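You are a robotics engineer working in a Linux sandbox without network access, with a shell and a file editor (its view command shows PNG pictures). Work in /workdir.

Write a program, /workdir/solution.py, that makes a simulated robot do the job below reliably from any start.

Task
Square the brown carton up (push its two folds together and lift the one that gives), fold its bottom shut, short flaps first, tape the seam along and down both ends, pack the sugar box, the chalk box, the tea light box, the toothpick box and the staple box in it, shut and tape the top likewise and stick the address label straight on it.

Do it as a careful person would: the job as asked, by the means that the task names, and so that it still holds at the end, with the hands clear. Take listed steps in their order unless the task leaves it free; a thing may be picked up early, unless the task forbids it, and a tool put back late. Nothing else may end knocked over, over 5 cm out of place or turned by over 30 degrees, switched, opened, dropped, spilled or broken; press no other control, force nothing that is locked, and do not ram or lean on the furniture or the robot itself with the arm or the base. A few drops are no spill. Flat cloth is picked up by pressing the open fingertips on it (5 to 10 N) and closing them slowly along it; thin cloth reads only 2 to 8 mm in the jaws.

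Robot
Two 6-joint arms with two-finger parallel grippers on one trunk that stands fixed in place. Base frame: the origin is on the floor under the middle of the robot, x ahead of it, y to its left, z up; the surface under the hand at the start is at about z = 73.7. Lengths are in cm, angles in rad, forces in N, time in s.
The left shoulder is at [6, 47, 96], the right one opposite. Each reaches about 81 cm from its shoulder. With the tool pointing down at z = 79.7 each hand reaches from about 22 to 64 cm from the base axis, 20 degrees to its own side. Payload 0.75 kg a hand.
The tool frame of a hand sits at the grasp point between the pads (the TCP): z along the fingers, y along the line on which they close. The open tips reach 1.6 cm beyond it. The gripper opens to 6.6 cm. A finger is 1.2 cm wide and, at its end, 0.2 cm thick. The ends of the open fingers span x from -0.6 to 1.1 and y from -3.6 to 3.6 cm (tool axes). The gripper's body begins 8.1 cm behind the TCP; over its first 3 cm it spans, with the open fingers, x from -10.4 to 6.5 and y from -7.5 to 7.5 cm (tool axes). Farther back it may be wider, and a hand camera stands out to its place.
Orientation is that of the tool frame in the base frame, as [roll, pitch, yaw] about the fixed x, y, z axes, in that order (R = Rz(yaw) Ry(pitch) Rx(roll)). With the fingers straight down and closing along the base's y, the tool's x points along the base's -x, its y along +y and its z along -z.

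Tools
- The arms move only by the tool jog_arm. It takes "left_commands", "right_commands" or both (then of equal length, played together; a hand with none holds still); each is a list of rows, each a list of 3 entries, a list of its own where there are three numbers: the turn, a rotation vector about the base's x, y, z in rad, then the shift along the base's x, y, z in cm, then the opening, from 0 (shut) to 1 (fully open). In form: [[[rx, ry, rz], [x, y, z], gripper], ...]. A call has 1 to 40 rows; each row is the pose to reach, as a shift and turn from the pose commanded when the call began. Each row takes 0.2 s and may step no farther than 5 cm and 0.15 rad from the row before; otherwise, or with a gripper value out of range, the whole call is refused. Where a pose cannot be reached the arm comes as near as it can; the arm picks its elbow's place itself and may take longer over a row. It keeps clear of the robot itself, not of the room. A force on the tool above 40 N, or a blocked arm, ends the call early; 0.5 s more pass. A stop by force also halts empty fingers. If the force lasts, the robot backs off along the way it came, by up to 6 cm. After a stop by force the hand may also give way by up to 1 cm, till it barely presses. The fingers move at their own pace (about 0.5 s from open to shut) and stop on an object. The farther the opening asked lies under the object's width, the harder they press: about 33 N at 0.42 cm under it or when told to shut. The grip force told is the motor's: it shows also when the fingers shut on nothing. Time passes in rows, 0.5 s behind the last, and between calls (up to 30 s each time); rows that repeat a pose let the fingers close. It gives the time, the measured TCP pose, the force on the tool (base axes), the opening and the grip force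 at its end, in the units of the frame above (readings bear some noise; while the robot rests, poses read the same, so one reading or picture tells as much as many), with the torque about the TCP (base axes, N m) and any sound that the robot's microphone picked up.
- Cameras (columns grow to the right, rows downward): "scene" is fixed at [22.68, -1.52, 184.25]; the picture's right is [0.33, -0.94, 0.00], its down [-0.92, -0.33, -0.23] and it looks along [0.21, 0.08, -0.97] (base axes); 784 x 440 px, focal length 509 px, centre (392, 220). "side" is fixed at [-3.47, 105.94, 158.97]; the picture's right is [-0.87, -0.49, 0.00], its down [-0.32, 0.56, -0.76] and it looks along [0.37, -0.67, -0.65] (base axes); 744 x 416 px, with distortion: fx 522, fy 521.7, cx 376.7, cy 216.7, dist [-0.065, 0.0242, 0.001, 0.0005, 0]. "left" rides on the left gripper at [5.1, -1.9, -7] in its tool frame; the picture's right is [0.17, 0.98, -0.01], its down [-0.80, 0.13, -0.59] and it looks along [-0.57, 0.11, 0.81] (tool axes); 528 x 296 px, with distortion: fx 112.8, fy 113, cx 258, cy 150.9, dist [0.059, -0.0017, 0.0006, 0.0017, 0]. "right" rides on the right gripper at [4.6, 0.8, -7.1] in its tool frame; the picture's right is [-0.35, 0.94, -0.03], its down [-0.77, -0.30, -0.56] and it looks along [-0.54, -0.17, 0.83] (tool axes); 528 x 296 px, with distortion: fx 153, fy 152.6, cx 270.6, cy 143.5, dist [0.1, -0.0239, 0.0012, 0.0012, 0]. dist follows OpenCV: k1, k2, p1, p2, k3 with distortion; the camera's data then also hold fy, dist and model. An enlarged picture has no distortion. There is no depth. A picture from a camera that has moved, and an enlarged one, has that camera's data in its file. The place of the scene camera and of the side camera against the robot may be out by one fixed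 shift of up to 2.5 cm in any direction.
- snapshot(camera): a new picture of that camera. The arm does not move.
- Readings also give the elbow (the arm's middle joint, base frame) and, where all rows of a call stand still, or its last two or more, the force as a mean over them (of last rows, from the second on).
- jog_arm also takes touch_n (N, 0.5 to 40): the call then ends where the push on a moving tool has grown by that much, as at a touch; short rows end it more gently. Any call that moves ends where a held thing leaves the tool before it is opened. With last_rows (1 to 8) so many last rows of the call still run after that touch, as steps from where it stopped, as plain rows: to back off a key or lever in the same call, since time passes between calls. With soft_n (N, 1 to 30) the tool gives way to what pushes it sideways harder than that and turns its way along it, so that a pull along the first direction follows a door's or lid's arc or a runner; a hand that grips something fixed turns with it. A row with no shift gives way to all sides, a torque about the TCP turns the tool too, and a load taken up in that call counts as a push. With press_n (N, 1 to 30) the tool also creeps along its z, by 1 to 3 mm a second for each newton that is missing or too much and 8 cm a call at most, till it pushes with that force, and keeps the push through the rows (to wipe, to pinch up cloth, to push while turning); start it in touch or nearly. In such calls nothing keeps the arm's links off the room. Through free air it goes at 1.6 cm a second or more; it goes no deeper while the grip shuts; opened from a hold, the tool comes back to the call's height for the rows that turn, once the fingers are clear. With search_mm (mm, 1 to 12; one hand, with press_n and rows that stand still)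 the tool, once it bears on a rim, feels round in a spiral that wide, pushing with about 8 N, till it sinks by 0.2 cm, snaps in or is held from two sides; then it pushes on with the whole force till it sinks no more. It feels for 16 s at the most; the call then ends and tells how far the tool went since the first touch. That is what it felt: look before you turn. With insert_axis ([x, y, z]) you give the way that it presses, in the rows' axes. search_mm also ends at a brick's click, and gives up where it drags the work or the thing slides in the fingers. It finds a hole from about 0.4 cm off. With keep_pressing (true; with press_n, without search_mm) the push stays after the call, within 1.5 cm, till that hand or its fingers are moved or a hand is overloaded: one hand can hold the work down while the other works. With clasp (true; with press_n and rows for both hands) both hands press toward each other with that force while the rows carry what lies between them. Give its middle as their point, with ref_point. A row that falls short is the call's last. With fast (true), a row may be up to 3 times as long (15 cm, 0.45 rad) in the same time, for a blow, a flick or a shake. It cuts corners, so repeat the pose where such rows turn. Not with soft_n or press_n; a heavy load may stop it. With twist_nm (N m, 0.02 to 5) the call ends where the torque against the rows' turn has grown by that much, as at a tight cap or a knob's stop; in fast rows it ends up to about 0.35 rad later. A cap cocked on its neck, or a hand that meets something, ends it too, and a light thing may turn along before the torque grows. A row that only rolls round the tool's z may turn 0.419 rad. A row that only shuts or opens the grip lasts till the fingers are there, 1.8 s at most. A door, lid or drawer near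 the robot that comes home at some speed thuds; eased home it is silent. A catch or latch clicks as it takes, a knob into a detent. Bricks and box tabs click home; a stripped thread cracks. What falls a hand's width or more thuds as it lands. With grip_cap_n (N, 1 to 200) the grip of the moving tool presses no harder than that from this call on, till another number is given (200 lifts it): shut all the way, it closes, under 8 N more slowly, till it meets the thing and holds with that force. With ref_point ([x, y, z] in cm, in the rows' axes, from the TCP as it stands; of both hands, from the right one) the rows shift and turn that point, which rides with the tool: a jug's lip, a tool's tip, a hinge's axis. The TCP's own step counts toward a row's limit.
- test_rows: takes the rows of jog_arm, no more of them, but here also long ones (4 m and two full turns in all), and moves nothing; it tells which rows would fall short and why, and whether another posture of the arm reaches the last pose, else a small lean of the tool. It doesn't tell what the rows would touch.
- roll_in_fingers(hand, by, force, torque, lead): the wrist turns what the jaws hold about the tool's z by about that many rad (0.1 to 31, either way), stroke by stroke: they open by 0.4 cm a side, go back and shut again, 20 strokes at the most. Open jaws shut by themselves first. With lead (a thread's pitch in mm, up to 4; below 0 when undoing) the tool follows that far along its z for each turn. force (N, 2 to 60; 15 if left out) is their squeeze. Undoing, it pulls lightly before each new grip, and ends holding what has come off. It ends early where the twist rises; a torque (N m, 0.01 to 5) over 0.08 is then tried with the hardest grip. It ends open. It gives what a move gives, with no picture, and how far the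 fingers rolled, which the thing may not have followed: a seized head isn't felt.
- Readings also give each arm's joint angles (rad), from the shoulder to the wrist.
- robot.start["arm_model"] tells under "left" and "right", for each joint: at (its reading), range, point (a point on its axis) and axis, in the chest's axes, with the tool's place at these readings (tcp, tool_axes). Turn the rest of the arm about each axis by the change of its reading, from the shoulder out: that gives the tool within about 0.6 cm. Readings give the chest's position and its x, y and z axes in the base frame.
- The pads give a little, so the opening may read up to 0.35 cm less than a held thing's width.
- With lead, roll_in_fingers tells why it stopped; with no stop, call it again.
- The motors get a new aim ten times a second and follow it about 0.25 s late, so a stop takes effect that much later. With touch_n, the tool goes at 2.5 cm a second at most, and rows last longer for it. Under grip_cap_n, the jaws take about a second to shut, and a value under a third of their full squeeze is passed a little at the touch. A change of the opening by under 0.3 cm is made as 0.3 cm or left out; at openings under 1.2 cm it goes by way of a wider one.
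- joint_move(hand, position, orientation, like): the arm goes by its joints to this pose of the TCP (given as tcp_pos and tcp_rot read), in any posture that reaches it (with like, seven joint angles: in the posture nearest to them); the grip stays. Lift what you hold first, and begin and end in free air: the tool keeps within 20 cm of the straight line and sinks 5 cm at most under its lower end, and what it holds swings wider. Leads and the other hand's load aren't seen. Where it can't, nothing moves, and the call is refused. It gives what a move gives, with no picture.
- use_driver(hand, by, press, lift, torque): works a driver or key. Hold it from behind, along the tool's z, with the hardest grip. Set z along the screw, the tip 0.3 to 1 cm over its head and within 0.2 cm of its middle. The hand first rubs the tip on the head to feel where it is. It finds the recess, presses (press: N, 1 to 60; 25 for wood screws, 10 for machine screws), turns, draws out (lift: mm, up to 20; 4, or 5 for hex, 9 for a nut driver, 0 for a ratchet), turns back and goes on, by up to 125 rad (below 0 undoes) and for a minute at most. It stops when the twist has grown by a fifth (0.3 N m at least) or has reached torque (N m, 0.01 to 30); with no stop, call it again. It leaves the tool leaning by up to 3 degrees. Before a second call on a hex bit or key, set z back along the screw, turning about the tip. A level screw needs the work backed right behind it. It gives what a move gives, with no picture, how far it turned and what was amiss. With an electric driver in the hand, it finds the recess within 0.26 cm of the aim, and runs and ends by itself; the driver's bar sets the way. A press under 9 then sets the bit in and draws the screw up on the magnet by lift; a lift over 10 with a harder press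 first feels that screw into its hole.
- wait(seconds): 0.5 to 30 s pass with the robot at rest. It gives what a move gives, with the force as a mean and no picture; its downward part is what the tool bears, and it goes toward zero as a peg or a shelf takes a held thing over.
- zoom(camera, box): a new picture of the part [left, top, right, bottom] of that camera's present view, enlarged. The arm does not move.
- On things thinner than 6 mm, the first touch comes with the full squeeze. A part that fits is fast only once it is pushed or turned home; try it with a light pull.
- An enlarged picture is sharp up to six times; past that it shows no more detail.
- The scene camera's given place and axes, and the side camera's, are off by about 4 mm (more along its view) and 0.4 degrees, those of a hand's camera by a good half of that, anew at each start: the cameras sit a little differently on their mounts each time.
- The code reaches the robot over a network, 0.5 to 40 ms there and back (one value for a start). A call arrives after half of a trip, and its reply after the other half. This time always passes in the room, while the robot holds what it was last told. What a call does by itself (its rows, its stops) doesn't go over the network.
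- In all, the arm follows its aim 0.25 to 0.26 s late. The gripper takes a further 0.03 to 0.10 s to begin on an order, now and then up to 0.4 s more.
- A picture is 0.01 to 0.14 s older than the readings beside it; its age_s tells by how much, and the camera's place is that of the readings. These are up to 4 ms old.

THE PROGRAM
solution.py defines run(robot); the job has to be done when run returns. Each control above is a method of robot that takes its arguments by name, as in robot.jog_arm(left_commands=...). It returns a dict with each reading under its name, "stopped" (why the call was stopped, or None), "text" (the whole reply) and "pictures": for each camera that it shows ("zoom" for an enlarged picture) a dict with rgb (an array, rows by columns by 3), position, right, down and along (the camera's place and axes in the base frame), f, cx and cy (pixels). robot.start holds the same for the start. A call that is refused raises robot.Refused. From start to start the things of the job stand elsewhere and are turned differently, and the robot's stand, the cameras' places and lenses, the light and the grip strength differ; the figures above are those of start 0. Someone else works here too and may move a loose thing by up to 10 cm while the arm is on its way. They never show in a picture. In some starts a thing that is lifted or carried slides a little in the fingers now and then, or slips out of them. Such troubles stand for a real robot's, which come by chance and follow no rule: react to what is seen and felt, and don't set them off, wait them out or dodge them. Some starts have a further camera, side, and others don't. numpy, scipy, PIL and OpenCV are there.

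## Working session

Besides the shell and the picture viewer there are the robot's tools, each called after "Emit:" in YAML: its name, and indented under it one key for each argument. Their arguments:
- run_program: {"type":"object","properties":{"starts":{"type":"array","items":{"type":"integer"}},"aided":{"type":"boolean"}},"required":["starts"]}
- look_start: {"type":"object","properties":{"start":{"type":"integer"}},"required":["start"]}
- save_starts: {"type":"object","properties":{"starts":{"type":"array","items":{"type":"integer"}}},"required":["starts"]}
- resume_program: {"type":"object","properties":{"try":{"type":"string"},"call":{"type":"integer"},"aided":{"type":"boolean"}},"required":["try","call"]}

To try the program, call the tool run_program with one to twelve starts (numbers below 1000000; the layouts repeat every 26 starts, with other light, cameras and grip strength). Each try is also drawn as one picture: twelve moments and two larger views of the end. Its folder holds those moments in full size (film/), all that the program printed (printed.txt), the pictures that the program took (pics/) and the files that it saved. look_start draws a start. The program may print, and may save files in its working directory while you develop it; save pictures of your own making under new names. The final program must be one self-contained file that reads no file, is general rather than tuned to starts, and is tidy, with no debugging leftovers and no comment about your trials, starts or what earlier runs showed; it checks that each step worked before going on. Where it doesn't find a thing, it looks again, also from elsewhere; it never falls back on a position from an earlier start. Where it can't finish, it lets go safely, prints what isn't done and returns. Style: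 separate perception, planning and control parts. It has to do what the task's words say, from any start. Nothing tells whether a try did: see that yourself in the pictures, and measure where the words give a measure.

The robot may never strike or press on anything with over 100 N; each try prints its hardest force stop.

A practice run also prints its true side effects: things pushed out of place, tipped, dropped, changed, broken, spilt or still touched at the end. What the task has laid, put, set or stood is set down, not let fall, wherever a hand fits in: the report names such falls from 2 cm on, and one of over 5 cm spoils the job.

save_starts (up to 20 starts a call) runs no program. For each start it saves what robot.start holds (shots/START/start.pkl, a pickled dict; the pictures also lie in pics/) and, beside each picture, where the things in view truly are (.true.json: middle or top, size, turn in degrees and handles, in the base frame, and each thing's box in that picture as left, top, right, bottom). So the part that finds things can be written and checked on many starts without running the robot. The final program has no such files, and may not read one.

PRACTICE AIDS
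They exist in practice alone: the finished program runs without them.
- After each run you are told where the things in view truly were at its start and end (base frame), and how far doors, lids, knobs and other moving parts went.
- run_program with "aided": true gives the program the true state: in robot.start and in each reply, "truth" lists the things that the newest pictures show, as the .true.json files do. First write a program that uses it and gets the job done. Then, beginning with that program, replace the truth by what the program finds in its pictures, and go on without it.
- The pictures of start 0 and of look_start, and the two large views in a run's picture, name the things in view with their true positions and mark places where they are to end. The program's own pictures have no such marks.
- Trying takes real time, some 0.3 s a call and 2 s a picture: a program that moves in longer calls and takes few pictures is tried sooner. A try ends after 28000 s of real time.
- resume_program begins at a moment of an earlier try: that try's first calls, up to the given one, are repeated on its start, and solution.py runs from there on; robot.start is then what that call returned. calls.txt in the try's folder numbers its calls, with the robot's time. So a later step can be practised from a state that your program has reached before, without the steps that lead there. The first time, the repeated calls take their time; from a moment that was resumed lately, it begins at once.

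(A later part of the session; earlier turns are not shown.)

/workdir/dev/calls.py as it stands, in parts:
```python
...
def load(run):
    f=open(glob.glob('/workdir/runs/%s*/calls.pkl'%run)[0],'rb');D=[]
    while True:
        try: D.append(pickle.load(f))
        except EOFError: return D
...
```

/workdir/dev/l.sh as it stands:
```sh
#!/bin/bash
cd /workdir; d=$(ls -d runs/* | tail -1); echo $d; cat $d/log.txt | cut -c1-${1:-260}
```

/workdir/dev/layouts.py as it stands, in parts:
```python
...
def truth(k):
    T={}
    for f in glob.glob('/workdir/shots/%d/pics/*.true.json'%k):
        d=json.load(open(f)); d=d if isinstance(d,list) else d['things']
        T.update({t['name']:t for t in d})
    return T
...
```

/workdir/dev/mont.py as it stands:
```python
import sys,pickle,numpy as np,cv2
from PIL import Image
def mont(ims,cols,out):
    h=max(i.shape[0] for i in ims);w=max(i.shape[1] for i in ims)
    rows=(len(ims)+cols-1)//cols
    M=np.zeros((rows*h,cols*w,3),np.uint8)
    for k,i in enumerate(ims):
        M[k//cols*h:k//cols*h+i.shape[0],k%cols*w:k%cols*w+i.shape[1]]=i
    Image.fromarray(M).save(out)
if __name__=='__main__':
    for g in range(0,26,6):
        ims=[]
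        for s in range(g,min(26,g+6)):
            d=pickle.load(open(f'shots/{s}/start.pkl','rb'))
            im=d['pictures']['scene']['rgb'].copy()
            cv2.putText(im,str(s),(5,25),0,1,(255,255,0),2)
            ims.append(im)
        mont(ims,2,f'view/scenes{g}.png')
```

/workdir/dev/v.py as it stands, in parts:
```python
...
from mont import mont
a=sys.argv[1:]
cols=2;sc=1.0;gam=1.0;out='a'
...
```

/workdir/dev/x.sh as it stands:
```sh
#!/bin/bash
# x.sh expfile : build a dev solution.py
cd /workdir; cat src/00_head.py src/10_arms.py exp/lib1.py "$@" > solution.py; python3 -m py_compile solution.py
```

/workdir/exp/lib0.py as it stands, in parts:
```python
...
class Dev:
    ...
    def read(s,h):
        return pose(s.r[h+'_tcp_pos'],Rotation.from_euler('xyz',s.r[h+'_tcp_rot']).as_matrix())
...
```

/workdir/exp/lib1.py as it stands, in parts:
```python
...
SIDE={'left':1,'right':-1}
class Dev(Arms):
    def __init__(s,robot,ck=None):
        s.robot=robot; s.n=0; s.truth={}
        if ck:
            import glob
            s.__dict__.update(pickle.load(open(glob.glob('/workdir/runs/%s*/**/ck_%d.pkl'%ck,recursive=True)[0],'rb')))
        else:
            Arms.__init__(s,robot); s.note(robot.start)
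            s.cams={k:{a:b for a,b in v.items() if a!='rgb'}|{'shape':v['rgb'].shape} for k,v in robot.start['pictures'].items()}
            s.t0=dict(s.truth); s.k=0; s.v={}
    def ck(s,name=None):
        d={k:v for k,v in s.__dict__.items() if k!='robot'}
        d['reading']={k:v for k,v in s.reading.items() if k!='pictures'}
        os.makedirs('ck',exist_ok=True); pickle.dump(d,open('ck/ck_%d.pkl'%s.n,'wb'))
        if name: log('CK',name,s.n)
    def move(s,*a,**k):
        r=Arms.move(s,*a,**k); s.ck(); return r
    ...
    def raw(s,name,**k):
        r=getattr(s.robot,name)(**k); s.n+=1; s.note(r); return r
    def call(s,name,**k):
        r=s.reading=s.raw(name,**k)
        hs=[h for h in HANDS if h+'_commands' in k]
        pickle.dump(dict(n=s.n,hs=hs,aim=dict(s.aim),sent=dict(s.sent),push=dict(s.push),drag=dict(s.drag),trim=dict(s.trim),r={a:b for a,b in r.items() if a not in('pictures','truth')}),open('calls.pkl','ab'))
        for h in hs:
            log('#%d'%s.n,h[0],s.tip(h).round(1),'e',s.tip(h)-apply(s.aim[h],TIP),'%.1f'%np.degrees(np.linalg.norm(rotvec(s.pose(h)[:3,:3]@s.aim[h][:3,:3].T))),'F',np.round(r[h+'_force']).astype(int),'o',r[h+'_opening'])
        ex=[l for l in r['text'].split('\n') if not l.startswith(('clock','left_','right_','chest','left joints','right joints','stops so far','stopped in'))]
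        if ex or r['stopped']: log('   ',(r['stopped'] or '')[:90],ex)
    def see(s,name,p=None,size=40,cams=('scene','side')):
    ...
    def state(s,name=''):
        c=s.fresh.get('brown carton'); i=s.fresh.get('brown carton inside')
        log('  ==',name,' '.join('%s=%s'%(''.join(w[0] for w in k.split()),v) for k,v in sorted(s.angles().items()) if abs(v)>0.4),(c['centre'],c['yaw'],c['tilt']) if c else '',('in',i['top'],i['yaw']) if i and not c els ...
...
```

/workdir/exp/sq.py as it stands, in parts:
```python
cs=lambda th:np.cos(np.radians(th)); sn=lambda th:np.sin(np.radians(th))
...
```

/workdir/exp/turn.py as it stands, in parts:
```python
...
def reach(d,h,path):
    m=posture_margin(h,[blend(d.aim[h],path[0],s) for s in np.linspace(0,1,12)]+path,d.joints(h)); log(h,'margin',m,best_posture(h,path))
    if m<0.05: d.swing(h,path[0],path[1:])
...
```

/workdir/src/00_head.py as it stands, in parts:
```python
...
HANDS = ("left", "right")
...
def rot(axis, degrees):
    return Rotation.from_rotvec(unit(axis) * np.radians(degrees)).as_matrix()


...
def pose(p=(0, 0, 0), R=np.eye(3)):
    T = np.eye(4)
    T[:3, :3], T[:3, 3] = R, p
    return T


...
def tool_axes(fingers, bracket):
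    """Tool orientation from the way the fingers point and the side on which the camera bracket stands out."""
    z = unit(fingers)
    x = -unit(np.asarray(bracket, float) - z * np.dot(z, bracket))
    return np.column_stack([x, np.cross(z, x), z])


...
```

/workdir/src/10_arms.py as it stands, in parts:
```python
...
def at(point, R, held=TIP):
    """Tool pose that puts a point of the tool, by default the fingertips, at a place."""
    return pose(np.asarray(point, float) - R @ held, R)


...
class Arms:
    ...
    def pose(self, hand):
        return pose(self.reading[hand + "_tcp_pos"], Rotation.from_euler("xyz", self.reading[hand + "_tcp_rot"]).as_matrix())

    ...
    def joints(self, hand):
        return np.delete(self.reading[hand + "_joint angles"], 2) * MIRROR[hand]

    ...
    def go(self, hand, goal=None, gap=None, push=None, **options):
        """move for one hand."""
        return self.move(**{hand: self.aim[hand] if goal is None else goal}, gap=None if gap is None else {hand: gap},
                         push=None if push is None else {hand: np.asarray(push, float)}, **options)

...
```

```bash
cd /workdir && sed -n 95,98p exp/lib0.py; sed -n 113,120p exp/lib0.py; python3 dev/v.py r=4 'v003*' 'v011*' 'v014*' r=5 'v007*' r=6 'v009*' r=7 'v013*' c=3 s=0.85 g=0.7
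```

```text
        log('  see',name,' '.join('%s=%s'%(''.join(w[0] for w in k.split()),v) for k,v in sorted(s.angles().items()) if v and k!='back wall'))
    def angles(s):
        return {n.replace('brown carton ','').replace(' flap',''):t['now'] for n,t in s.fresh.items() if 'now' in t}
GUN_MID=np.array([9.35,1.75,0]); ROLLER=np.array([23.55,-3.35,0])
def gun_at(roller,travel,lean):
    """lean>0: handle leans toward travel"""
    a=np.radians(lean); e=-Z*np.cos(a)-travel*np.sin(a); n=-travel*np.cos(a)+Z*np.sin(a)
    return at(roller,np.column_stack([e,n,np.cross(e,n)]),ROLLER)
def flat_frame(d):
    i=d.truth['brown carton inside'];a=np.radians(i['yaw']);u=np.array([np.cos(a),np.sin(a),0]);v=np.cross(Z,u)
    c=np.array(i['top'])+4.45*v+7.5*u; c[2]=d.t0['sugar box']['foot_top_z'][0]
    return pose(c,np.column_stack([v,-u,Z]))
/workdir/runs/007_start8 2
```

View /workdir/view/a.png

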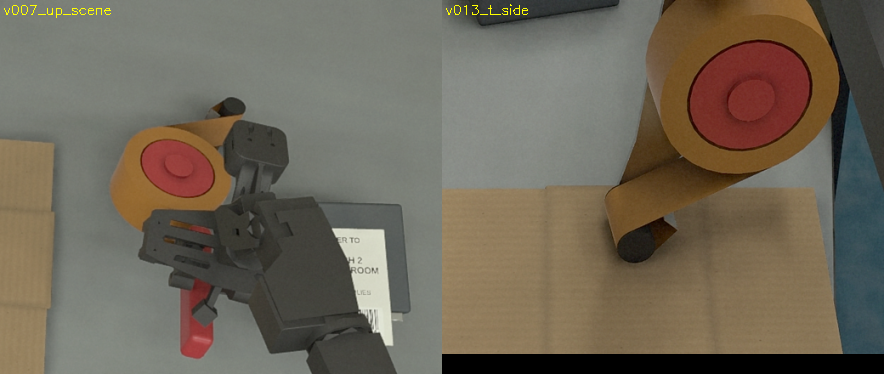

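```bash
cd /workdir && cat > exp/fold.py <<'E'
def carton(d):
    c=d.truth['brown carton']; R=rot(Z,c['yaw']+90)
    return pose(c['centre'],R)@pose([7.7,0,0])
def short_push(h,a,r=5.2,off=0.6):
    s=SIDE[h]
    return at([0,s*(10.5-r*sn(a)+off*cs(a)),4.65+r*cs(a)+off*sn(a)],rot(X,-s*20)@tool_axes(-Z,[cs(35),s*sn(35),0]))
HOLD=tool_axes([sn(40)*sn(45),-sn(40)*cs(45),-cs(40)],-Z)
def long_push(h,a,r=5.2,off=0.7):
    s=-SIDE[h]; p=np.array([s*(7.5-r*sn(a)+off*cs(a)),-8.5,5.05+r*cs(a)+off*sn(a)])
    if h=='left': return at(p+[2.35,2.35,0],HOLD)
    return at(p,tool_axes([-0.3,0.5,-0.8],-Z))
def fold(d,K):
    for h in HANDS: reach(d,h,[K@pose(5*Z)@short_push(h,-20),K@short_push(h,135)])
    d.move(**{h:[K@pose(5*Z)@short_push(h,-20),K@short_push(h,-20)] for h in HANDS},gap={h:0 for h in HANDS})
    d.move(**{h:[K@short_push(h,a) for a in np.linspace(-20,120,10)] for h in HANDS},speed=6); d.state('120')
    d.move(**{h:[K@short_push(h,a) for a in (130,140,148)] for h in HANDS},speed=6); d.see('148',K[:3,3]+5*Z,40,('side',))
    d.move(**{h:[K@short_push(h,a) for a in (120,90,60)]+[K@pose(5*Z)@short_push(h,20)] for h in HANDS},speed=8); d.state('back'); d.ck('short')
    P=lambda h,a,up=0:K@pose(up*Z)@long_push(h,a)
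    for h in ('right','left'):
        reach(d,h,[P(h,-20,5),P(h,90)]); d.go(h,P(h,-20,5),gap=6.6 if h=='left' else 0)
    d.move(**{h:P(h,-20) for h in HANDS}); d.see('long',K[:3,3]+5*Z,40,('side',))
    for seq in (((0,0),(15,20),(25,45)),((28,60),(32,75)),((45,82),(60,86),(75,88),(90,90))):
        d.move([P('left',a) for a,b in seq],[P('right',b) for a,b in seq],speed=5); d.see('long',K[:3,3]+5*Z,40,('side',))
    d.move(push={'left':-8*Z}); d.state()
    d.go('right',pose([3,-8,8])@d.aim['right']); d.see('held',K[:3,3]+5*Z,40)
E
cat > exp/e18.py <<'E'
def main(robot):
    d=Dev(robot,('026',38)); K=d.v['K']=carton(d)
    fold(d,K); d.ck('held')
E
dev/x.sh exp/sq.py exp/turn.py exp/fold.py exp/e18.py
```

```text
(no output)
```

Emit:
resume_program:
  try: "026_start8"
  call: 38
  aided: true

```text
start 8: the program ran to its end; ended at 87 s after 20 calls; force stops 0; side effects: branch carton right bottom is still touched; branch carton front bottom is still touched; picture: runs/027_start8/film.png
truly, at the start (base frame, cm): brown carton middle [35.6, 12.9, 73.4], turned -95.0 degrees; sugar box middle [36.2, 35.0, 75.0], turned 71.0 degrees; brown carton inside top [31.1, 13.2, 81.0], turned -95.0 degrees; chalk box middle [64.1, 14.6, 74.3], turned -6.0 degrees; tea light box middle [54.4, 24.1, 74.9], turned -22.0 degrees; toothpick box middle [67.4, 27.3, 74.9], turned 80.0 degrees; staple box middle [48.9, 48.4, 74.5], turned 83.0 degrees; address label middle [35.0, -40.8, 80.7], turned -79.0 degrees; brown carton back bottom flap middle [25.5, -1.4, 74.3], turned to 0.0 degrees (shut 90.0, open 0.0); brown carton back wall middle [34.4, -2.1, 74.3], turned to 178.0 degrees (shut 90.0, open 0.0); brown carton front bottom flap middle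 [26.7, 13.6, 73.4], turned to 0.0 degrees (shut 90.0, open 0.0); brown carton back top flap middle [43.3, -2.8, 74.3], turned to 0.0 degrees (shut 90.0, open 0.0); brown carton left bottom flap middle [27.3, 16.5, 74.0], turned to 0.0 degrees (shut 90.0, open 0.0); brown carton left wall middle [35.8, 15.9, 74.0], turned to 2.0 degrees (shut 90.0, open 0.0); brown carton front top flap middle [44.4, 12.2, 73.4], turned to 0.0 degrees (shut 90.0, open 0.0); brown carton left top flap middle [44.3, 15.2, 74.0], turned to 0.0 degrees (shut 90.0, open 0.0)
truly, at the end (base frame, cm): brown carton middle [33.3, 1.5, 85.7], turned -87.0 degrees; sugar box middle [36.2, 35.0, 75.0], turned 71.0 degrees; brown carton inside top [41.0, 1.9, 90.2], turned -87.0 degrees; chalk box middle [64.1, 14.6, 74.3], turned -6.0 degrees; tea light box middle [54.4, 24.1, 74.9], turned -22.0 degrees; toothpick box middle [67.4, 27.3, 74.9], turned 80.0 degrees; staple box middle [48.9, 48.4, 74.5], turned 83.0 degrees; address label middle [35.0, -40.8, 80.7], turned -79.0 degrees; brown carton right bottom flap middle [41.5, -5.5, 91.8], turned to 69.1 degrees (shut 90.0, open 0.0); brown carton front bottom flap middle [33.4, 1.5, 94.6], turned to 2.1 degrees (shut 90.0, open 0.0); brown carton right wall middle [41.7, -9.0, 85.8], turned to 88.0 degrees (shut 90.0, open 0.0); brown carton back bottom flap middle [48.6, 1.8, 94.7], turned to 0.4 degrees (shut 90.0, open 0.0); brown carton left bottom flap middle [40.5, 8.8, 91.9], turned to 67.5 degrees (shut 90.0, open 0.0); brown carton back wall middle [48.7, 1.8, 85.8], turned to 92.0 degrees (shut 90.0, open 0.0); brown carton right top flap middle [41.7, -9.0, 77.3], turned to 0.0 degrees (shut 90.0, open 0.0); brown carton front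 top flap middle [32.6, 1.4, 76.9], turned to -11.7 degrees (shut 90.0, open 0.0)
truly, parts that move: brown carton back bottom flap turns from 90 (shut) to 0 (open) degrees: 0 at the start, -1.5 to 7.2 on the way, 0.4 at the end; brown carton back wall turns from 90 (shut) to 0 (open) degrees: 178 at the start, 90.1 to 178 on the way, 92 at the end; brown carton front bottom flap turns from 90 (shut) to 0 (open) degrees: 0 at the start, -1.5 to 7.1 on the way, 2.1 at the end; brown carton back top flap turns from 90 (shut) to 0 (open) degrees: 0 at the start, 0 to 0.1 on the way, 0.1 at the end; brown carton left bottom flap turns from 90 (shut) to 0 (open) degrees: 0 at the start, -16.3 to 128.3 on the way, 67.5 at the end; brown carton left wall turns from 90 (shut) to 0 (open) degrees: 2 at the start, 2 to 89.9 on the way, 89.9 at the end; brown carton front top flap turns from 90 (shut) to 0 (open) degrees: 0 at the start, -11.7 to 4.9 on the way, -11.7 at the end; brown carton left top flap turns from 90 (shut) to 0 (open) degrees: 0 at the start, 0 to 0 on the way, 0 at the end
```

```bash
cd /workdir && dev/l.sh 160 | tail -44; python3 dev/v.py c=4 s=0.6 g=0.7 'v*'
```

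```text
runs/027_start8
left margin 0.5204962116220608 (np.float64(0.7693127103518643), array([-0.71,  0.16,  1.56, -0.28,  1.2 , -1.27]))
right margin 0.5204962116220617 (np.float64(0.7614089123284349), array([0.71, 0.19, 1.51, 0.28, 1.22, 1.24]))
#39 l [36.3 13.6 95.3] e [-0.17  0.28  0.16] 0.3 F [ 0 -1  2] o 0.0
#39 r [ 37.  -12.4  95. ] e [ 0.07  0.05 -0.15] 0.3 F [1 0 3] o 0.0
#40 l [36.9  6.3 88.9] e [0.32 0.12 0.54] 0.7 F [ 2 -1  6] o 0.0
#40 r [37.3 -5.3 88.8] e [ 0.5  -0.09  0.46] 0.8 F [1 0 6] o 0.0
  == 120 bb=-1.5 bw=92.5 fb=-1.5 lb=111.7 lw=87.5 rb=111.1 rw=87.5 ([29.3, 0.3, 85.8], -89.0, 90) 
#41 l [36.4  6.7 87.6] e [-0.13 -1.    1.22] 2.2 F [ 4 -8 11] o 0.0
#41 r [36.7 -5.9 87.4] e [-0.12  0.91  1.02] 1.9 F [5 9 9] o 0.0
  == 148 bb=-1.5 bw=92.4 fb=-1.5 lb=128.3 lw=87.6 rb=128.4 rw=87.6 ([29.2, 0.3, 85.8], -89.0, 90) 
#43 l [ 36.5   9.7 100.7] e [ 0.   -0.06  0.16] 0.2 F [ 0  0 -3] o 0.0
#43 r [ 36.9  -8.9 100.8] e [ 0.08 -0.08  0.24] 0.5 F [ 1  1 -3] o 0.0
  == back bb=-1.5 bw=92.6 fb=-1.5 lb=67.5 lw=87.4 rb=67.4 rw=87.4 ([29.5, 0.4, 85.8], -89.0, 90) 
CK short 43
right margin 0.23348442903927114 (np.float64(0.23348442903927114), array([0.53, 0.81, 0.58, 0.64, 1.73, 1.66]))
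#44 r [ 46.9  -7.9 100.5] e [ 0.12 -0.03 -0.01] 0.2 F [3 2 2] o 0.0
left margin -0.8112655243520361 (np.float64(0.459736530290929), array([-1.28,  0.34,  1.42,  0.45,  0.81,  2.42]))
#46 l [29.3 -5.6 99.8] e [ 0.08  0.23 -0.67] 0.8 F [ 0  1 -1] o 6.6
#47 l [29.4 -5.8 96.3] e [0.18 0.04 0.85] 0.9 F [ 2 -1  4] o 6.6
#47 r [46.9 -7.9 95.3] e [ 0.11  0.   -0.21] 0.2 F [11  6  0] o 0.0
  == long bb=-1.4 bw=93.2 fb=-1.5 ft=2.0 lb=67.4 lw=86.8 rb=67.2 rw=86.8 ([28.9, 0.3, 85.8], -89.0, 88) 
#49 l [30.8 -7.  96.1] e [-2.46 -1.2   0.2 ] 3.0 F [-8  5  2] o 6.6
#49 r [42.9 -9.  96. ] e [ 1.76 -1.03  0.94] 3.1 F [15  3  5] o 0.0
  == long bb=7.0 bw=90.1 fb=6.9 ft=3.0 lb=67.4 lw=89.9 rb=67.4 rw=89.9 ([28.3, -0.4, 86.0], -92.0, 90) 
#51 l [30.5 -7.5 96. ] e [-3.3  -1.77  0.41] 4.1 F [-11   9   3] o 6.6
#51 r [42.7 -9.5 95.9] e [ 3.16 -1.47  3.07] 6.6 F [15  0 17] o 0.0
  == long bb=7.1 bw=90.1 fb=7.0 ft=4.9 lb=67.4 lw=89.9 rb=67.5 rw=89.9 ([28.0, -0.7, 86.2], -92.0, 90) 
#53 l [30.5 -9.5 93.6] e [-6.39 -3.79  2.01] 7.7 F [-15   2  16] o 6.6
#53 r [42.8 -9.3 95.9] e [ 3.67 -1.27  4.36] 8.6 F [13 -2 23] o 0.0
  == long bb=7.2 bw=90.1 fb=7.0 ft=3.3 lb=67.6 rb=67.6 rw=89.9 ([27.5, -1.5, 86.1], -89.0, 90) 
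#55 l [30.5 -9.5 93.5] e [-6.4  -3.77  1.98] 7.8 F [-16   5  19] o 6.6
  ==  bb=7.2 bw=90.1 fb=7.1 ft=3.3 lb=67.7 rb=67.7 rw=89.9 ([27.5, -1.5, 86.1], -89.0, 90) 
#56 r [ 42.3 -16.   99.9] e [0.13 0.04 0.38] 0.6 F [ 1  1 -2] o 0.0
  == held bw=92.0 fb=2.1 ft=-11.7 lb=67.5 rb=69.1 rw=88.0 ([33.3, 1.5, 85.7], -87.0, 90) 
CK held 58
/workdir/runs/027_start8 7
```

View /workdir/view/a.png

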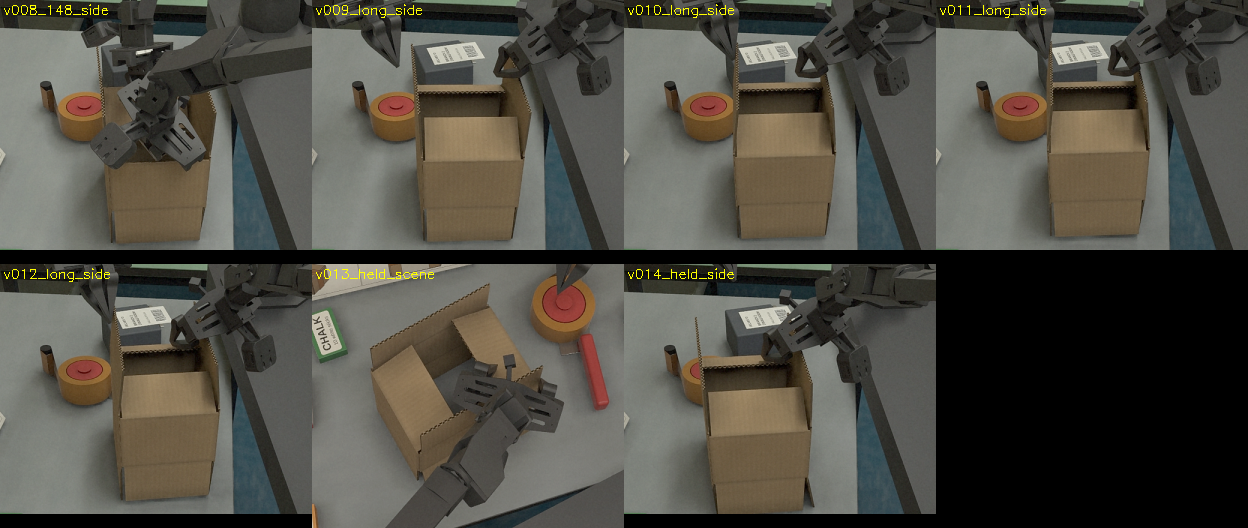

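```bash
cd /workdir && sed -i 's/def short_push(h,a,r=5.2,off=0.6):/def short_push(h,a,r=5.2,off=0.6,tilt=20):/; s/rot(X,-s\*20)@tool_axes/rot(X,-s*tilt)@tool_axes/' exp/fold.py && cat > exp/e19.py <<'E'
def main(robot):
    d=Dev(robot,('027',43)); K=d.v['K']=carton(d)
    P=lambda h,a:K@short_push(h,a,5.0,0.3,np.interp(a,[90,135],[20,6]))
    def cyc(top,w):
        d.move(**{h:[P(h,a) for a in np.linspace(55,top,8)] for h in HANDS},speed=8); d.state('top')
        if w: d.raw('wait',seconds=w)
        d.move(**{h:[P(h,a) for a in np.linspace(top,50,6)] for h in HANDS},speed=8); d.state('back')
    cyc(135,0); cyc(135,0); cyc(135,30); cyc(150,0); cyc(165,0); cyc(165,30)
    d.raw('wait',seconds=30); d.state()
E
dev/x.sh exp/sq.py exp/turn.py exp/fold.py exp/e19.py
```

```text
(no output)
```

Emit:
resume_program:
  try: "027_start8"
  call: 43
  aided: true

```text
start 8: the program ran to its end; ended at 189 s after 15 calls; force stops 0; side effects: none; picture: runs/028_start8/film.png
truly, at the start (base frame, cm): brown carton middle [35.6, 12.9, 73.4], turned -95.0 degrees; sugar box middle [36.2, 35.0, 75.0], turned 71.0 degrees; brown carton inside top [31.1, 13.2, 81.0], turned -95.0 degrees; chalk box middle [64.1, 14.6, 74.3], turned -6.0 degrees; tea light box middle [54.4, 24.1, 74.9], turned -22.0 degrees; toothpick box middle [67.4, 27.3, 74.9], turned 80.0 degrees; staple box middle [48.9, 48.4, 74.5], turned 83.0 degrees; address label middle [35.0, -40.8, 80.7], turned -79.0 degrees; brown carton back bottom flap middle [25.5, -1.4, 74.3], turned to 0.0 degrees (shut 90.0, open 0.0); brown carton back wall middle [34.4, -2.1, 74.3], turned to 178.0 degrees (shut 90.0, open 0.0); brown carton front bottom flap middle [26.7, 13.6, 73.4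], turned to 0.0 degrees (shut 90.0, open 0.0); brown carton back top flap middle [43.3, -2.8, 74.3], turned to 0.0 degrees (shut 90.0, open 0.0); brown carton left bottom flap middle [27.3, 16.5, 74.0], turned to 0.0 degrees (shut 90.0, open 0.0); brown carton left wall middle [35.8, 15.9, 74.0], turned to 2.0 degrees (shut 90.0, open 0.0); brown carton front top flap middle [44.4, 12.2, 73.4], turned to 0.0 degrees (shut 90.0, open 0.0); brown carton left top flap middle [44.3, 15.2, 74.0], turned to 0.0 degrees (shut 90.0, open 0.0)
truly, at the end (base frame, cm): brown carton middle [28.8, 1.1, 85.8], turned -92.0 degrees; sugar box middle [36.2, 35.0, 75.0], turned 71.0 degrees; brown carton inside top [36.5, 0.8, 90.3], turned -92.0 degrees; chalk box middle [64.1, 14.6, 74.3], turned -6.0 degrees; tea light box middle [54.4, 24.1, 74.9], turned -22.0 degrees; toothpick box middle [67.4, 27.3, 74.9], turned 80.0 degrees; staple box middle [48.9, 48.4, 74.5], turned 83.0 degrees; address label middle [35.0, -40.8, 80.7], turned -79.0 degrees; brown carton left bottom flap middle [36.6, 7.4, 90.8], turned to 85.3 degrees (shut 90.0, open 0.0); brown carton right bottom flap middle [36.4, -6.4, 90.8], turned to 85.8 degrees (shut 90.0, open 0.0); brown carton back bottom flap middle [44.2, -0.1, 94.7], turned to -1.4 degrees (shut 90.0, open 0.0); brown carton left wall middle [36.9, 11.1, 85.8], turned to 87.4 degrees (shut 90.0, open 0.0); brown carton right wall middle [36.1, -10.2, 85.8], turned to 87.4 degrees (shut 90.0, open 0.0); brown carton front bottom flap middle [28.7, 1.1, 94.7], turned to -1.4 degrees (shut 90.0, open 0.0); brown carton back wall middle [44.1, -0.1, 85.8], turned to 92.6 degrees (shut 90.0, open 0.0); brown carton left top flap middle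 [36.9, 11.1, 77.3], turned to 0.0 degrees (shut 90.0, open 0.0)
truly, parts that move: brown carton back bottom flap turns from 90 (shut) to 0 (open) degrees: 0 at the start, -1.5 to 0 on the way, -1.4 at the end; brown carton back wall turns from 90 (shut) to 0 (open) degrees: 178 at the start, 91.6 to 178 on the way, 92.6 at the end; brown carton front bottom flap turns from 90 (shut) to 0 (open) degrees: 0 at the start, -1.5 to 0.1 on the way, -1.4 at the end; brown carton back top flap turns from 90 (shut) to 0 (open) degrees: 0 at the start, 0 to 0 on the way, 0 at the end; brown carton left bottom flap turns from 90 (shut) to 0 (open) degrees: 0 at the start, -3.2 to 142.7 on the way, 85.3 at the end; brown carton left wall turns from 90 (shut) to 0 (open) degrees: 2 at the start, 2 to 88.4 on the way, 87.4 at the end; brown carton front top flap turns from 90 (shut) to 0 (open) degrees: 0 at the start, 0 to 0 on the way, 0 at the end; brown carton left top flap turns from 90 (shut) to 0 (open) degrees: 0 at the start, 0 to 0 on the way, 0 at the end
```

```bash
cd /workdir && dev/l.sh 100 | grep -v " r \["
```

```text
runs/028_start8
#44 l [36.9  6.8 87.6] e [-0.22 -0.44  0.49] 1.0 F [-4  2  2] o 0.0
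  == top bb=-1.5 bw=92.7 fb=-1.5 lb=129.6 lw=87.3 rb=126.9 rw=87.3 ([29.5, 0.4, 85.8], -89.0, 90) 
#45 l [37.2  7.6 94. ] e [0.13 0.18 0.09] 0.4 F [ 5 -5 -1] o 0.0
  == back bb=-1.5 bw=92.7 fb=-1.5 lb=70.3 lw=87.3 rb=69.5 rw=87.3 ([29.6, 0.4, 85.8], -89.0, 90) 
#46 l [36.9  6.9 87.6] e [-0.14 -0.35  0.52] 1.0 F [-3  3  3] o 0.0
  == top bb=-1.5 bw=92.6 fb=-1.5 lb=129.9 lw=87.4 rb=125.4 rw=87.4 ([29.5, 0.4, 85.8], -89.0, 90) 
#47 l [37.2  7.4 93.9] e [ 0.13 -0.05  0.01] 0.4 F [ 4 -4  0] o 0.0
  == back bb=-1.5 bw=92.6 fb=-1.5 lb=72.5 lw=87.4 rb=70.8 rw=87.4 ([29.6, 0.4, 85.8], -89.0, 90) 
#48 l [37.   6.8 87.6] e [-0.13 -0.47  0.52] 0.9 F [-3  3  1] o 0.0
  == top bb=-1.5 bw=92.6 fb=-1.5 lb=128.8 lw=87.4 rb=126.6 rw=87.4 ([29.5, 0.4, 85.8], -89.0, 90) 
#50 l [37.   7.3 94.1] e [-0.09 -0.12  0.23] 0.4 F [ 5 -5  0] o 0.0
  == back bb=-1.5 bw=92.6 fb=-1.5 lb=77.3 lw=87.4 rb=75.4 rw=87.4 ([29.5, 0.5, 85.8], -89.0, 90) 
#51 l [36.7  7.7 86.8] e [-0.37 -0.57  0.49] 1.1 F [ 4 -9  1] o 0.0
  == top bb=-1.4 bw=92.6 lb=142.7 lw=87.4 rb=140.5 rw=87.4 ([29.2, 0.6, 85.8], -90.0, 90) 
#52 l [37.1  7.4 94.1] e [0.07 0.   0.18] 0.3 F [ 5 -5 -1] o 0.0
  == back bb=-1.4 bw=92.6 fb=-1.4 lb=80.3 lw=87.4 rb=78.5 rw=87.4 ([29.3, 0.7, 85.8], -90.0, 90) 
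#53 l [36.3  7.7 86.8] e [-0.72 -1.8   1.14] 2.5 F [  5 -15   3] o 0.0
  == top bb=-1.4 bw=92.9 lb=141.9 lw=87.1 rb=142.5 rw=87.1 ([28.6, 0.7, 85.8], -90.0, 90) 
#54 l [37.1  7.6 94. ] e [0.03 0.21 0.09] 0.3 F [ 4 -5 -1] o 0.0
  == back bb=-1.4 bw=92.6 fb=-1.4 lb=82.2 lw=87.4 rb=81.2 rw=87.4 ([29.0, 0.8, 85.8], -91.0, 90) 
#55 l [36.   7.6 86.8] e [-1.02 -1.81  1.06] 2.7 F [  5 -15   3] o 0.0
  == top bb=-1.4 bw=93.6 lb=141.8 lw=86.4 rb=142.5 rw=86.4 ([28.3, 0.9, 85.8], -91.0, 90) 
#57 l [37.1  7.6 93.8] e [-0.01  0.2  -0.09] 0.2 F [ 5 -4  0] o 0.0
  == back bb=-1.4 bw=92.6 fb=-1.4 lb=85.3 lw=87.4 rb=85.8 rw=87.4 ([28.8, 1.1, 85.8], -92.0, 90) 
  ==  bb=-1.4 bw=92.6 fb=-1.4 lb=85.3 lw=87.4 rb=85.8 rw=87.4 ([28.8, 1.1, 85.8], -92.0, 90) 
```

```bash
cd /workdir && python3 - <<'E'
s=open('exp/fold.py').read()
s=s[:s.index('HOLD=')]+'''HOLD=tool_axes([sn(40)*sn(45),-sn(40)*cs(45),-cs(40)],-Z)
def long_push(h,a,r=5.8,off=0.7):
    s=-SIDE[h]; p=np.array([s*(7.5-r*sn(a)+off*cs(a)),-8.7,5.05+r*cs(a)+off*sn(a)])
    if h=='left': return at(p+[2.35,2.35,0],HOLD)
    return at(p+[0,1.7,0],tool_axes([-0.3,0.5,-0.8],-Z))
def fold_short(d,K):
    P=lambda h,a,up=0:K@pose(up*Z)@short_push(h,a,5.0,0.4,np.interp(a,[90,135],[20,6]))
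    for h in HANDS: reach(d,h,[P(h,-20,5),P(h,135)])
    d.move(**{h:[P(h,-20,5),P(h,-20)] for h in HANDS},gap={h:0 for h in HANDS})
    d.move(**{h:[P(h,a) for a in np.linspace(-20,135,11)] for h in HANDS},speed=8); d.state('135')
    d.move(**{h:[P(h,a) for a in (120,90,60)]+[P(h,20,5)] for h in HANDS},speed=8); d.state('back'); d.ck('short')
def fold_long(d,K):
    see=lambda n:d.see(n,K[:3,3]+5*Z,40,('side',))
    P=lambda h,a,up=0:K@pose(up*Z)@long_push(h,a)
    S=lambda up:K@at([-1.0,-2.2,2.95+up],rot(Y,-15)@rot(X,-30)@tool_axes(-Z,X))
    reach(d,'right',[P('right',-20,5),P('right',90)])
    d.move(S(9),P('right',-20,5),gap={'left':6.6})
    d.move(S(0),P('right',-10),speed=6); see('span')
    d.go('right',[P('right',a) for a in (10,30,52)],speed=5); see('far')
    d.go('left',pose(-2*K[:3,0])@S(6),speed=6); d.state()
    d.move([S(11)]*2,[P('right',a) for a in (70,90)],speed=5,push={'right':-9*Z}); d.state()
    reach(d,'left',[P('left',-12,4),P('left',90)])
    d.go('left',[P('left',-12,4),P('left',-12)]); see('near')
    d.go('left',[P('left',a) for a in (10,30,50)],speed=5,push=2*K[:3,0]-2*Z); d.state()
    d.go('left',[P('left',a) for a in (70,90)],speed=5,push=-10*Z); see('both')
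    d.go('right',pose([0,-8,8])@d.aim['right'],push=[0,0,0]); d.see('held',K[:3,3]+5*Z,40)
'''
open('exp/fold.py','w').write(s)
E
cat > exp/e18.py <<'E'
def main(robot):
    d=Dev(robot,('027',43)); K=d.v['K']=carton(d)
    fold_long(d,K); d.ck('held')
E
dev/x.sh exp/sq.py exp/turn.py exp/fold.py exp/e18.py
```

```text
(no output)
```

Emit:
resume_program:
  try: "027_start8"
  call: 43
  aided: true

```text
start 8: the program ran to its end; ended at 70 s after 0 calls; force stops 0; side effects: none; picture: runs/029_start8/film.png
truly, at the start (base frame, cm): brown carton middle [35.6, 12.9, 73.4], turned -95.0 degrees; sugar box middle [36.2, 35.0, 75.0], turned 71.0 degrees; brown carton inside top [31.1, 13.2, 81.0], turned -95.0 degrees; chalk box middle [64.1, 14.6, 74.3], turned -6.0 degrees; tea light box middle [54.4, 24.1, 74.9], turned -22.0 degrees; toothpick box middle [67.4, 27.3, 74.9], turned 80.0 degrees; staple box middle [48.9, 48.4, 74.5], turned 83.0 degrees; address label middle [35.0, -40.8, 80.7], turned -79.0 degrees; brown carton back bottom flap middle [25.5, -1.4, 74.3], turned to 0.0 degrees (shut 90.0, open 0.0); brown carton back wall middle [34.4, -2.1, 74.3], turned to 178.0 degrees (shut 90.0, open 0.0); brown carton front bottom flap middle [26.7, 13.6, 73.4], turned to 0.0 degrees (shut 90.0, open 0.0); brown carton back top flap middle [43.3, -2.8, 74.3], turned to 0.0 degrees (shut 90.0, open 0.0); brown carton left bottom flap middle [27.3, 16.5, 74.0], turned to 0.0 degrees (shut 90.0, open 0.0); brown carton left wall middle [35.8, 15.9, 74.0], turned to 2.0 degrees (shut 90.0, open 0.0); brown carton front top flap middle [44.4, 12.2, 73.4], turned to 0.0 degrees (shut 90.0, open 0.0); brown carton left top flap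 middle [44.3, 15.2, 74.0], turned to 0.0 degrees (shut 90.0, open 0.0)
truly, at the end (base frame, cm): brown carton middle [29.5, 0.4, 85.8], turned -89.0 degrees; sugar box middle [36.2, 35.0, 75.0], turned 71.0 degrees; brown carton inside top [37.1, 0.5, 90.3], turned -89.0 degrees; chalk box middle [64.1, 14.6, 74.3], turned -6.0 degrees; tea light box middle [54.4, 24.1, 74.9], turned -22.0 degrees; toothpick box middle [67.4, 27.3, 74.9], turned 80.0 degrees; staple box middle [48.9, 48.4, 74.5], turned 83.0 degrees; address label middle [35.0, -40.8, 80.7], turned -79.0 degrees; brown carton left bottom flap middle [36.9, 7.3, 92.0], turned to 67.5 degrees (shut 90.0, open 0.0); brown carton right bottom flap middle [37.4, -7.0, 92.0], turned to 67.4 degrees (shut 90.0, open 0.0); brown carton front bottom flap middle [29.4, 0.4, 94.7], turned to -1.5 degrees (shut 90.0, open 0.0); brown carton back bottom flap middle [44.9, 0.0, 94.7], turned to -1.5 degrees (shut 90.0, open 0.0); brown carton left wall middle [36.9, 10.9, 85.8], turned to 87.4 degrees (shut 90.0, open 0.0); brown carton right wall middle [37.4, -10.5, 85.8], turned to 87.4 degrees (shut 90.0, open 0.0); brown carton back wall middle [44.8, 0.0, 85.8], turned to 92.6 degrees (shut 90.0, open 0.0); brown carton left top flap middle [36.9, 10.9, 77.3], turned to 0.0 degrees (shut 90.0, open 0.0)
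truly, parts that move: brown carton back bottom flap turns from 90 (shut) to 0 (open) degrees: 0 at the start, -1.5 to 0 on the way, -1.5 at the end; brown carton back wall turns from 90 (shut) to 0 (open) degrees: 178 at the start, 92.6 to 178 on the way, 92.6 at the end; brown carton front bottom flap turns from 90 (shut) to 0 (open) degrees: 0 at the start, -1.5 to 0 on the way, -1.5 at the end; brown carton back top flap turns from 90 (shut) to 0 (open) degrees: 0 at the start, 0 to 0 on the way, 0 at the end; brown carton left bottom flap turns from 90 (shut) to 0 (open) degrees: 0 at the start, 0 to 67.5 on the way, 67.5 at the end; brown carton left wall turns from 90 (shut) to 0 (open) degrees: 2 at the start, 2 to 87.4 on the way, 87.4 at the end; brown carton front top flap turns from 90 (shut) to 0 (open) degrees: 0 at the start, 0 to 0 on the way, 0 at the end; brown carton left top flap turns from 90 (shut) to 0 (open) degrees: 0 at the start, 0 to 0 on the way, 0 at the end
```

```bash
cd /workdir && dev/l.sh 160 | tail -44; python3 dev/v.py c=3 s=0.6 g=0.7 'v*'
```

```text
runs/029_start8
right margin -1.0 (-1.0, None)
Traceback (most recent call last):
  File "solution.py", line 337, in run
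    try: main(robot)
         ~~~~^^^^^^^
  File "solution.py", line 432, in main
    fold_long(d,K); d.ck('held')
    ~~~~~~~~~^^^^^
  File "solution.py", line 419, in fold_long
    reach(d,'right',[P('right',-20,5),P('right',90)])
    ~~~~~^^^^^^^^^^^^^^^^^^^^^^^^^^^^^^^^^^^^^^^^^^^^
  File "solution.py", line 382, in reach
    if m<0.05: d.swing(h,path[0],path[1:])
               ~~~~~~~^^^^^^^^^^^^^^^^^^^^
  File "solution.py", line 187, in swing
    raise Halt(f"the {hand} hand cannot reach {T[:3, 3].round()}")
<run_path>.Halt: the right hand cannot reach [ 48.  -7. 102.]
Traceback (most recent call last):
  File "/workdir/dev/v.py", line 28, in <module>
    mont(ims,min(cols,len(ims)),'/workdir/view/%s.png'%out)
    ~~~~^^^^^^^^^^^^^^^^^^^^^^^^^^^^^^^^^^^^^^^^^^^^^^^^^^^
  File "/workdir/dev/mont.py", line 4, in mont
    h=max(i.shape[0] for i in ims);w=max(i.shape[1] for i in ims)
ValueError: max() iterable argument is empty
```

View /workdir/view/a.png

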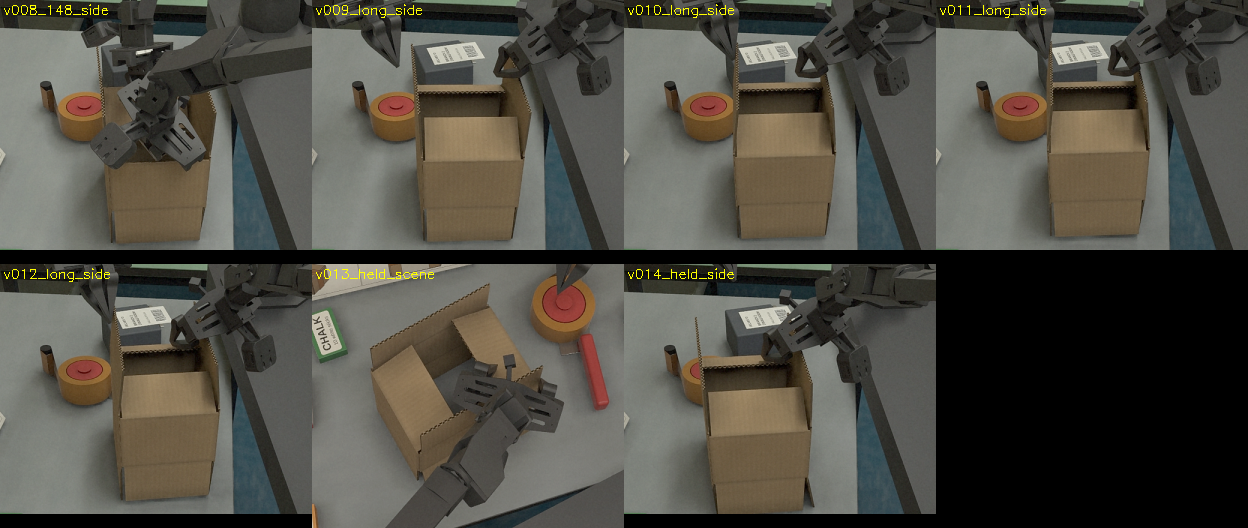

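```bash
cd /workdir && cat > dev/dry.py <<'E'
#!/usr/bin/env python3
"""dry.py [start] : run solution.py against a kinematic fake robot (no physics)"""
import sys,os,runpy,pickle,json,shutil,numpy as np
from scipy.spatial.transform import Rotation
shutil.rmtree('/tmp/dry',ignore_errors=True); os.makedirs('/tmp/dry'); os.chdir('/tmp/dry')
M=runpy.run_path('/workdir/solution.py'); G=M['run'].__globals__
k=int(sys.argv[1]) if len(sys.argv)>1 else 8
class Fake:
    Refused=RuntimeError; fake=True
    def __init__(s):
        s.start=pickle.load(open('/workdir/shots/%d/start.pkl'%k,'rb'))
        t=json.load(open('/workdir/shots/%d/pics/000_scene.true.json'%k)); s.start['truth']=[v for v in t.values() if isinstance(v,list)][0]
    def reply(s,**new):
        r=dict(s.d.reading); r.update(new,text='',stopped=None,truth=list(s.d.truth.values())); return r
    def put(s,h,T,q): return {h+'_tcp_pos':T[:3,3],h+'_tcp_rot':Rotation.from_matrix(T[:3,:3]).as_euler('xyz'),h+'_joint angles':np.insert(q*G['MIRROR'][h],2,0)}
    def jog_arm(s,**k):
        new={}
        for h in G['HANDS']:
            if h+'_commands' not in k: continue
            rows=k[h+'_commands']; S=s.d.sent[h]; R0=Rotation.from_rotvec(rows[-1][0]).as_matrix().T@S[:3,:3]; p0=S[:3,3]-rows[-1][1]; q=s.d.joints(h); worst=(9,None)
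            for r in rows:
                T=G['pose'](p0+r[1],Rotation.from_rotvec(r[0]).as_matrix()@R0); m=G['posture_margin'](h,[T],q); q1=G['inverse'](h,T,q); q=q if q1 is None else q1
                if m<worst[0]: worst=(m,q)
            if worst[0]<0.03: print('DRY call',s.d.n+1,h,'margin %.2f'%worst[0],worst[1].round(2))
            new.update(s.put(h,s.d.aim[h],G['inverse'](h,s.d.aim[h],q)))
        return s.reply(**new)
    def joint_move(s,hand,position,orientation,like):
        print('DRY swing',s.d.n+1,hand)
        return s.reply(**{hand+'_tcp_pos':position,hand+'_tcp_rot':orientation,hand+'_joint angles':like})
    def snapshot(s,camera): return s.reply(pictures={camera:s.start['pictures'][camera]})
    def zoom(s,camera,box): return s.reply(pictures={'zoom':s.start['pictures'][camera]})
    def wait(s,seconds): return s.reply()
f=Fake(); init=G['Dev'].__init__
def ini(d,*a,**k): f.d=d; init(d,*a,**k)
G['Dev'].__init__=ini
M['run'](f)
t=open('log.txt').read()
print('DRY ok' if 'File "' not in t else t[t.index('File "'):][-500:])
E
cat > dev/x.sh <<'E'
#!/bin/bash
# x.sh expfiles : build a dev solution.py and dry-run it
cd /workdir; cat src/00_head.py src/10_arms.py exp/lib1.py "$@" > solution.py; python3 dev/dry.py
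E
sed -i 's|^a=sys.argv\[1:\]|a=sys.argv[1:]\nif os.path.exists("/workdir/view/a.png"): os.remove("/workdir/view/a.png")|; s|^mont(ims|if ims: mont(ims|' dev/v.py
sed -i 's/tool_axes(\[-0.3,0.5,-0.8\],-Z)/tool_axes([-0.2,0.62,-0.75],-Z)/' exp/fold.py
dev/x.sh exp/sq.py exp/turn.py exp/fold.py exp/e18.py
```

```text
DRY swing 51 left
DRY ok
```

Emit:
resume_program:
  try: "027_start8"
  call: 43
  aided: true

```text
start 8: the program ran to its end; ended at 92 s after 16 calls; force stops 0; side effects: branch carton front bottom is still touched; picture: runs/030_start8/film.png
truly, at the start (base frame, cm): brown carton middle [35.6, 12.9, 73.4], turned -95.0 degrees; sugar box middle [36.2, 35.0, 75.0], turned 71.0 degrees; brown carton inside top [31.1, 13.2, 81.0], turned -95.0 degrees; chalk box middle [64.1, 14.6, 74.3], turned -6.0 degrees; tea light box middle [54.4, 24.1, 74.9], turned -22.0 degrees; toothpick box middle [67.4, 27.3, 74.9], turned 80.0 degrees; staple box middle [48.9, 48.4, 74.5], turned 83.0 degrees; address label middle [35.0, -40.8, 80.7], turned -79.0 degrees; brown carton back bottom flap middle [25.5, -1.4, 74.3], turned to 0.0 degrees (shut 90.0, open 0.0); brown carton back wall middle [34.4, -2.1, 74.3], turned to 178.0 degrees (shut 90.0, open 0.0); brown carton front bottom flap middle [26.7, 13.6, 73.4], turned to 0.0 degrees (shut 90.0, open 0.0); brown carton back top flap middle [43.3, -2.8, 74.3], turned to 0.0 degrees (shut 90.0, open 0.0); brown carton left bottom flap middle [27.3, 16.5, 74.0], turned to 0.0 degrees (shut 90.0, open 0.0); brown carton left wall middle [35.8, 15.9, 74.0], turned to 2.0 degrees (shut 90.0, open 0.0); brown carton front top flap middle [44.4, 12.2, 73.4], turned to 0.0 degrees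 (shut 90.0, open 0.0); brown carton left top flap middle [44.3, 15.2, 74.0], turned to 0.0 degrees (shut 90.0, open 0.0)
truly, at the end (base frame, cm): brown carton middle [28.3, 4.5, 85.8], turned -116.0 degrees; sugar box middle [36.2, 35.0, 75.0], turned 71.0 degrees; brown carton inside top [35.3, 1.1, 90.3], turned -116.0 degrees; chalk box middle [64.1, 14.6, 74.3], turned -6.0 degrees; tea light box middle [54.4, 24.1, 74.9], turned -22.0 degrees; toothpick box middle [67.4, 27.3, 74.9], turned 80.0 degrees; staple box middle [48.9, 48.4, 74.5], turned 83.0 degrees; address label middle [35.0, -40.8, 80.7], turned -79.0 degrees; brown carton right bottom flap middle [32.2, -5.3, 92.0], turned to 67.3 degrees (shut 90.0, open 0.0); brown carton back bottom flap middle [42.1, -2.2, 94.7], turned to 1.5 degrees (shut 90.0, open 0.0); brown carton right wall middle [30.6, -8.5, 85.8], turned to 89.9 degrees (shut 90.0, open 0.0); brown carton back wall middle [42.2, -2.2, 85.8], turned to 90.1 degrees (shut 90.0, open 0.0); brown carton front bottom flap middle [28.7, 4.3, 94.7], turned to 6.8 degrees (shut 90.0, open 0.0); brown carton left bottom flap middle [38.4, 7.6, 92.0], turned to 67.5 degrees (shut 90.0, open 0.0); brown carton right top flap middle [30.6, -8.5, 77.3], turned to -0.0 degrees (shut 90.0, open 0.0); brown carton back top flap middle [42.1, -2.2, 77.0], turned to 1.7 degrees (shut 90.0, open 0.0)
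truly, parts that move: brown carton back bottom flap turns from 90 (shut) to 0 (open) degrees: 0 at the start, -1.5 to 9.3 on the way, 1.5 at the end; brown carton back wall turns from 90 (shut) to 0 (open) degrees: 178 at the start, 88.9 to 178 on the way, 90.1 at the end; brown carton front bottom flap turns from 90 (shut) to 0 (open) degrees: 0 at the start, -1.5 to 7.1 on the way, 6.8 at the end; brown carton back top flap turns from 90 (shut) to 0 (open) degrees: 0 at the start, -0.6 to 2.4 on the way, 1.7 at the end; brown carton left bottom flap turns from 90 (shut) to 0 (open) degrees: 0 at the start, 0 to 89.6 on the way, 67.5 at the end; brown carton left wall turns from 90 (shut) to 0 (open) degrees: 2 at the start, 2 to 91.1 on the way, 91.1 at the end; brown carton front top flap turns from 90 (shut) to 0 (open) degrees: 0 at the start, -0.7 to 13.1 on the way, 13.1 at the end; brown carton left top flap turns from 90 (shut) to 0 (open) degrees: 0 at the start, 0 to 0 on the way, 0 at the end
```

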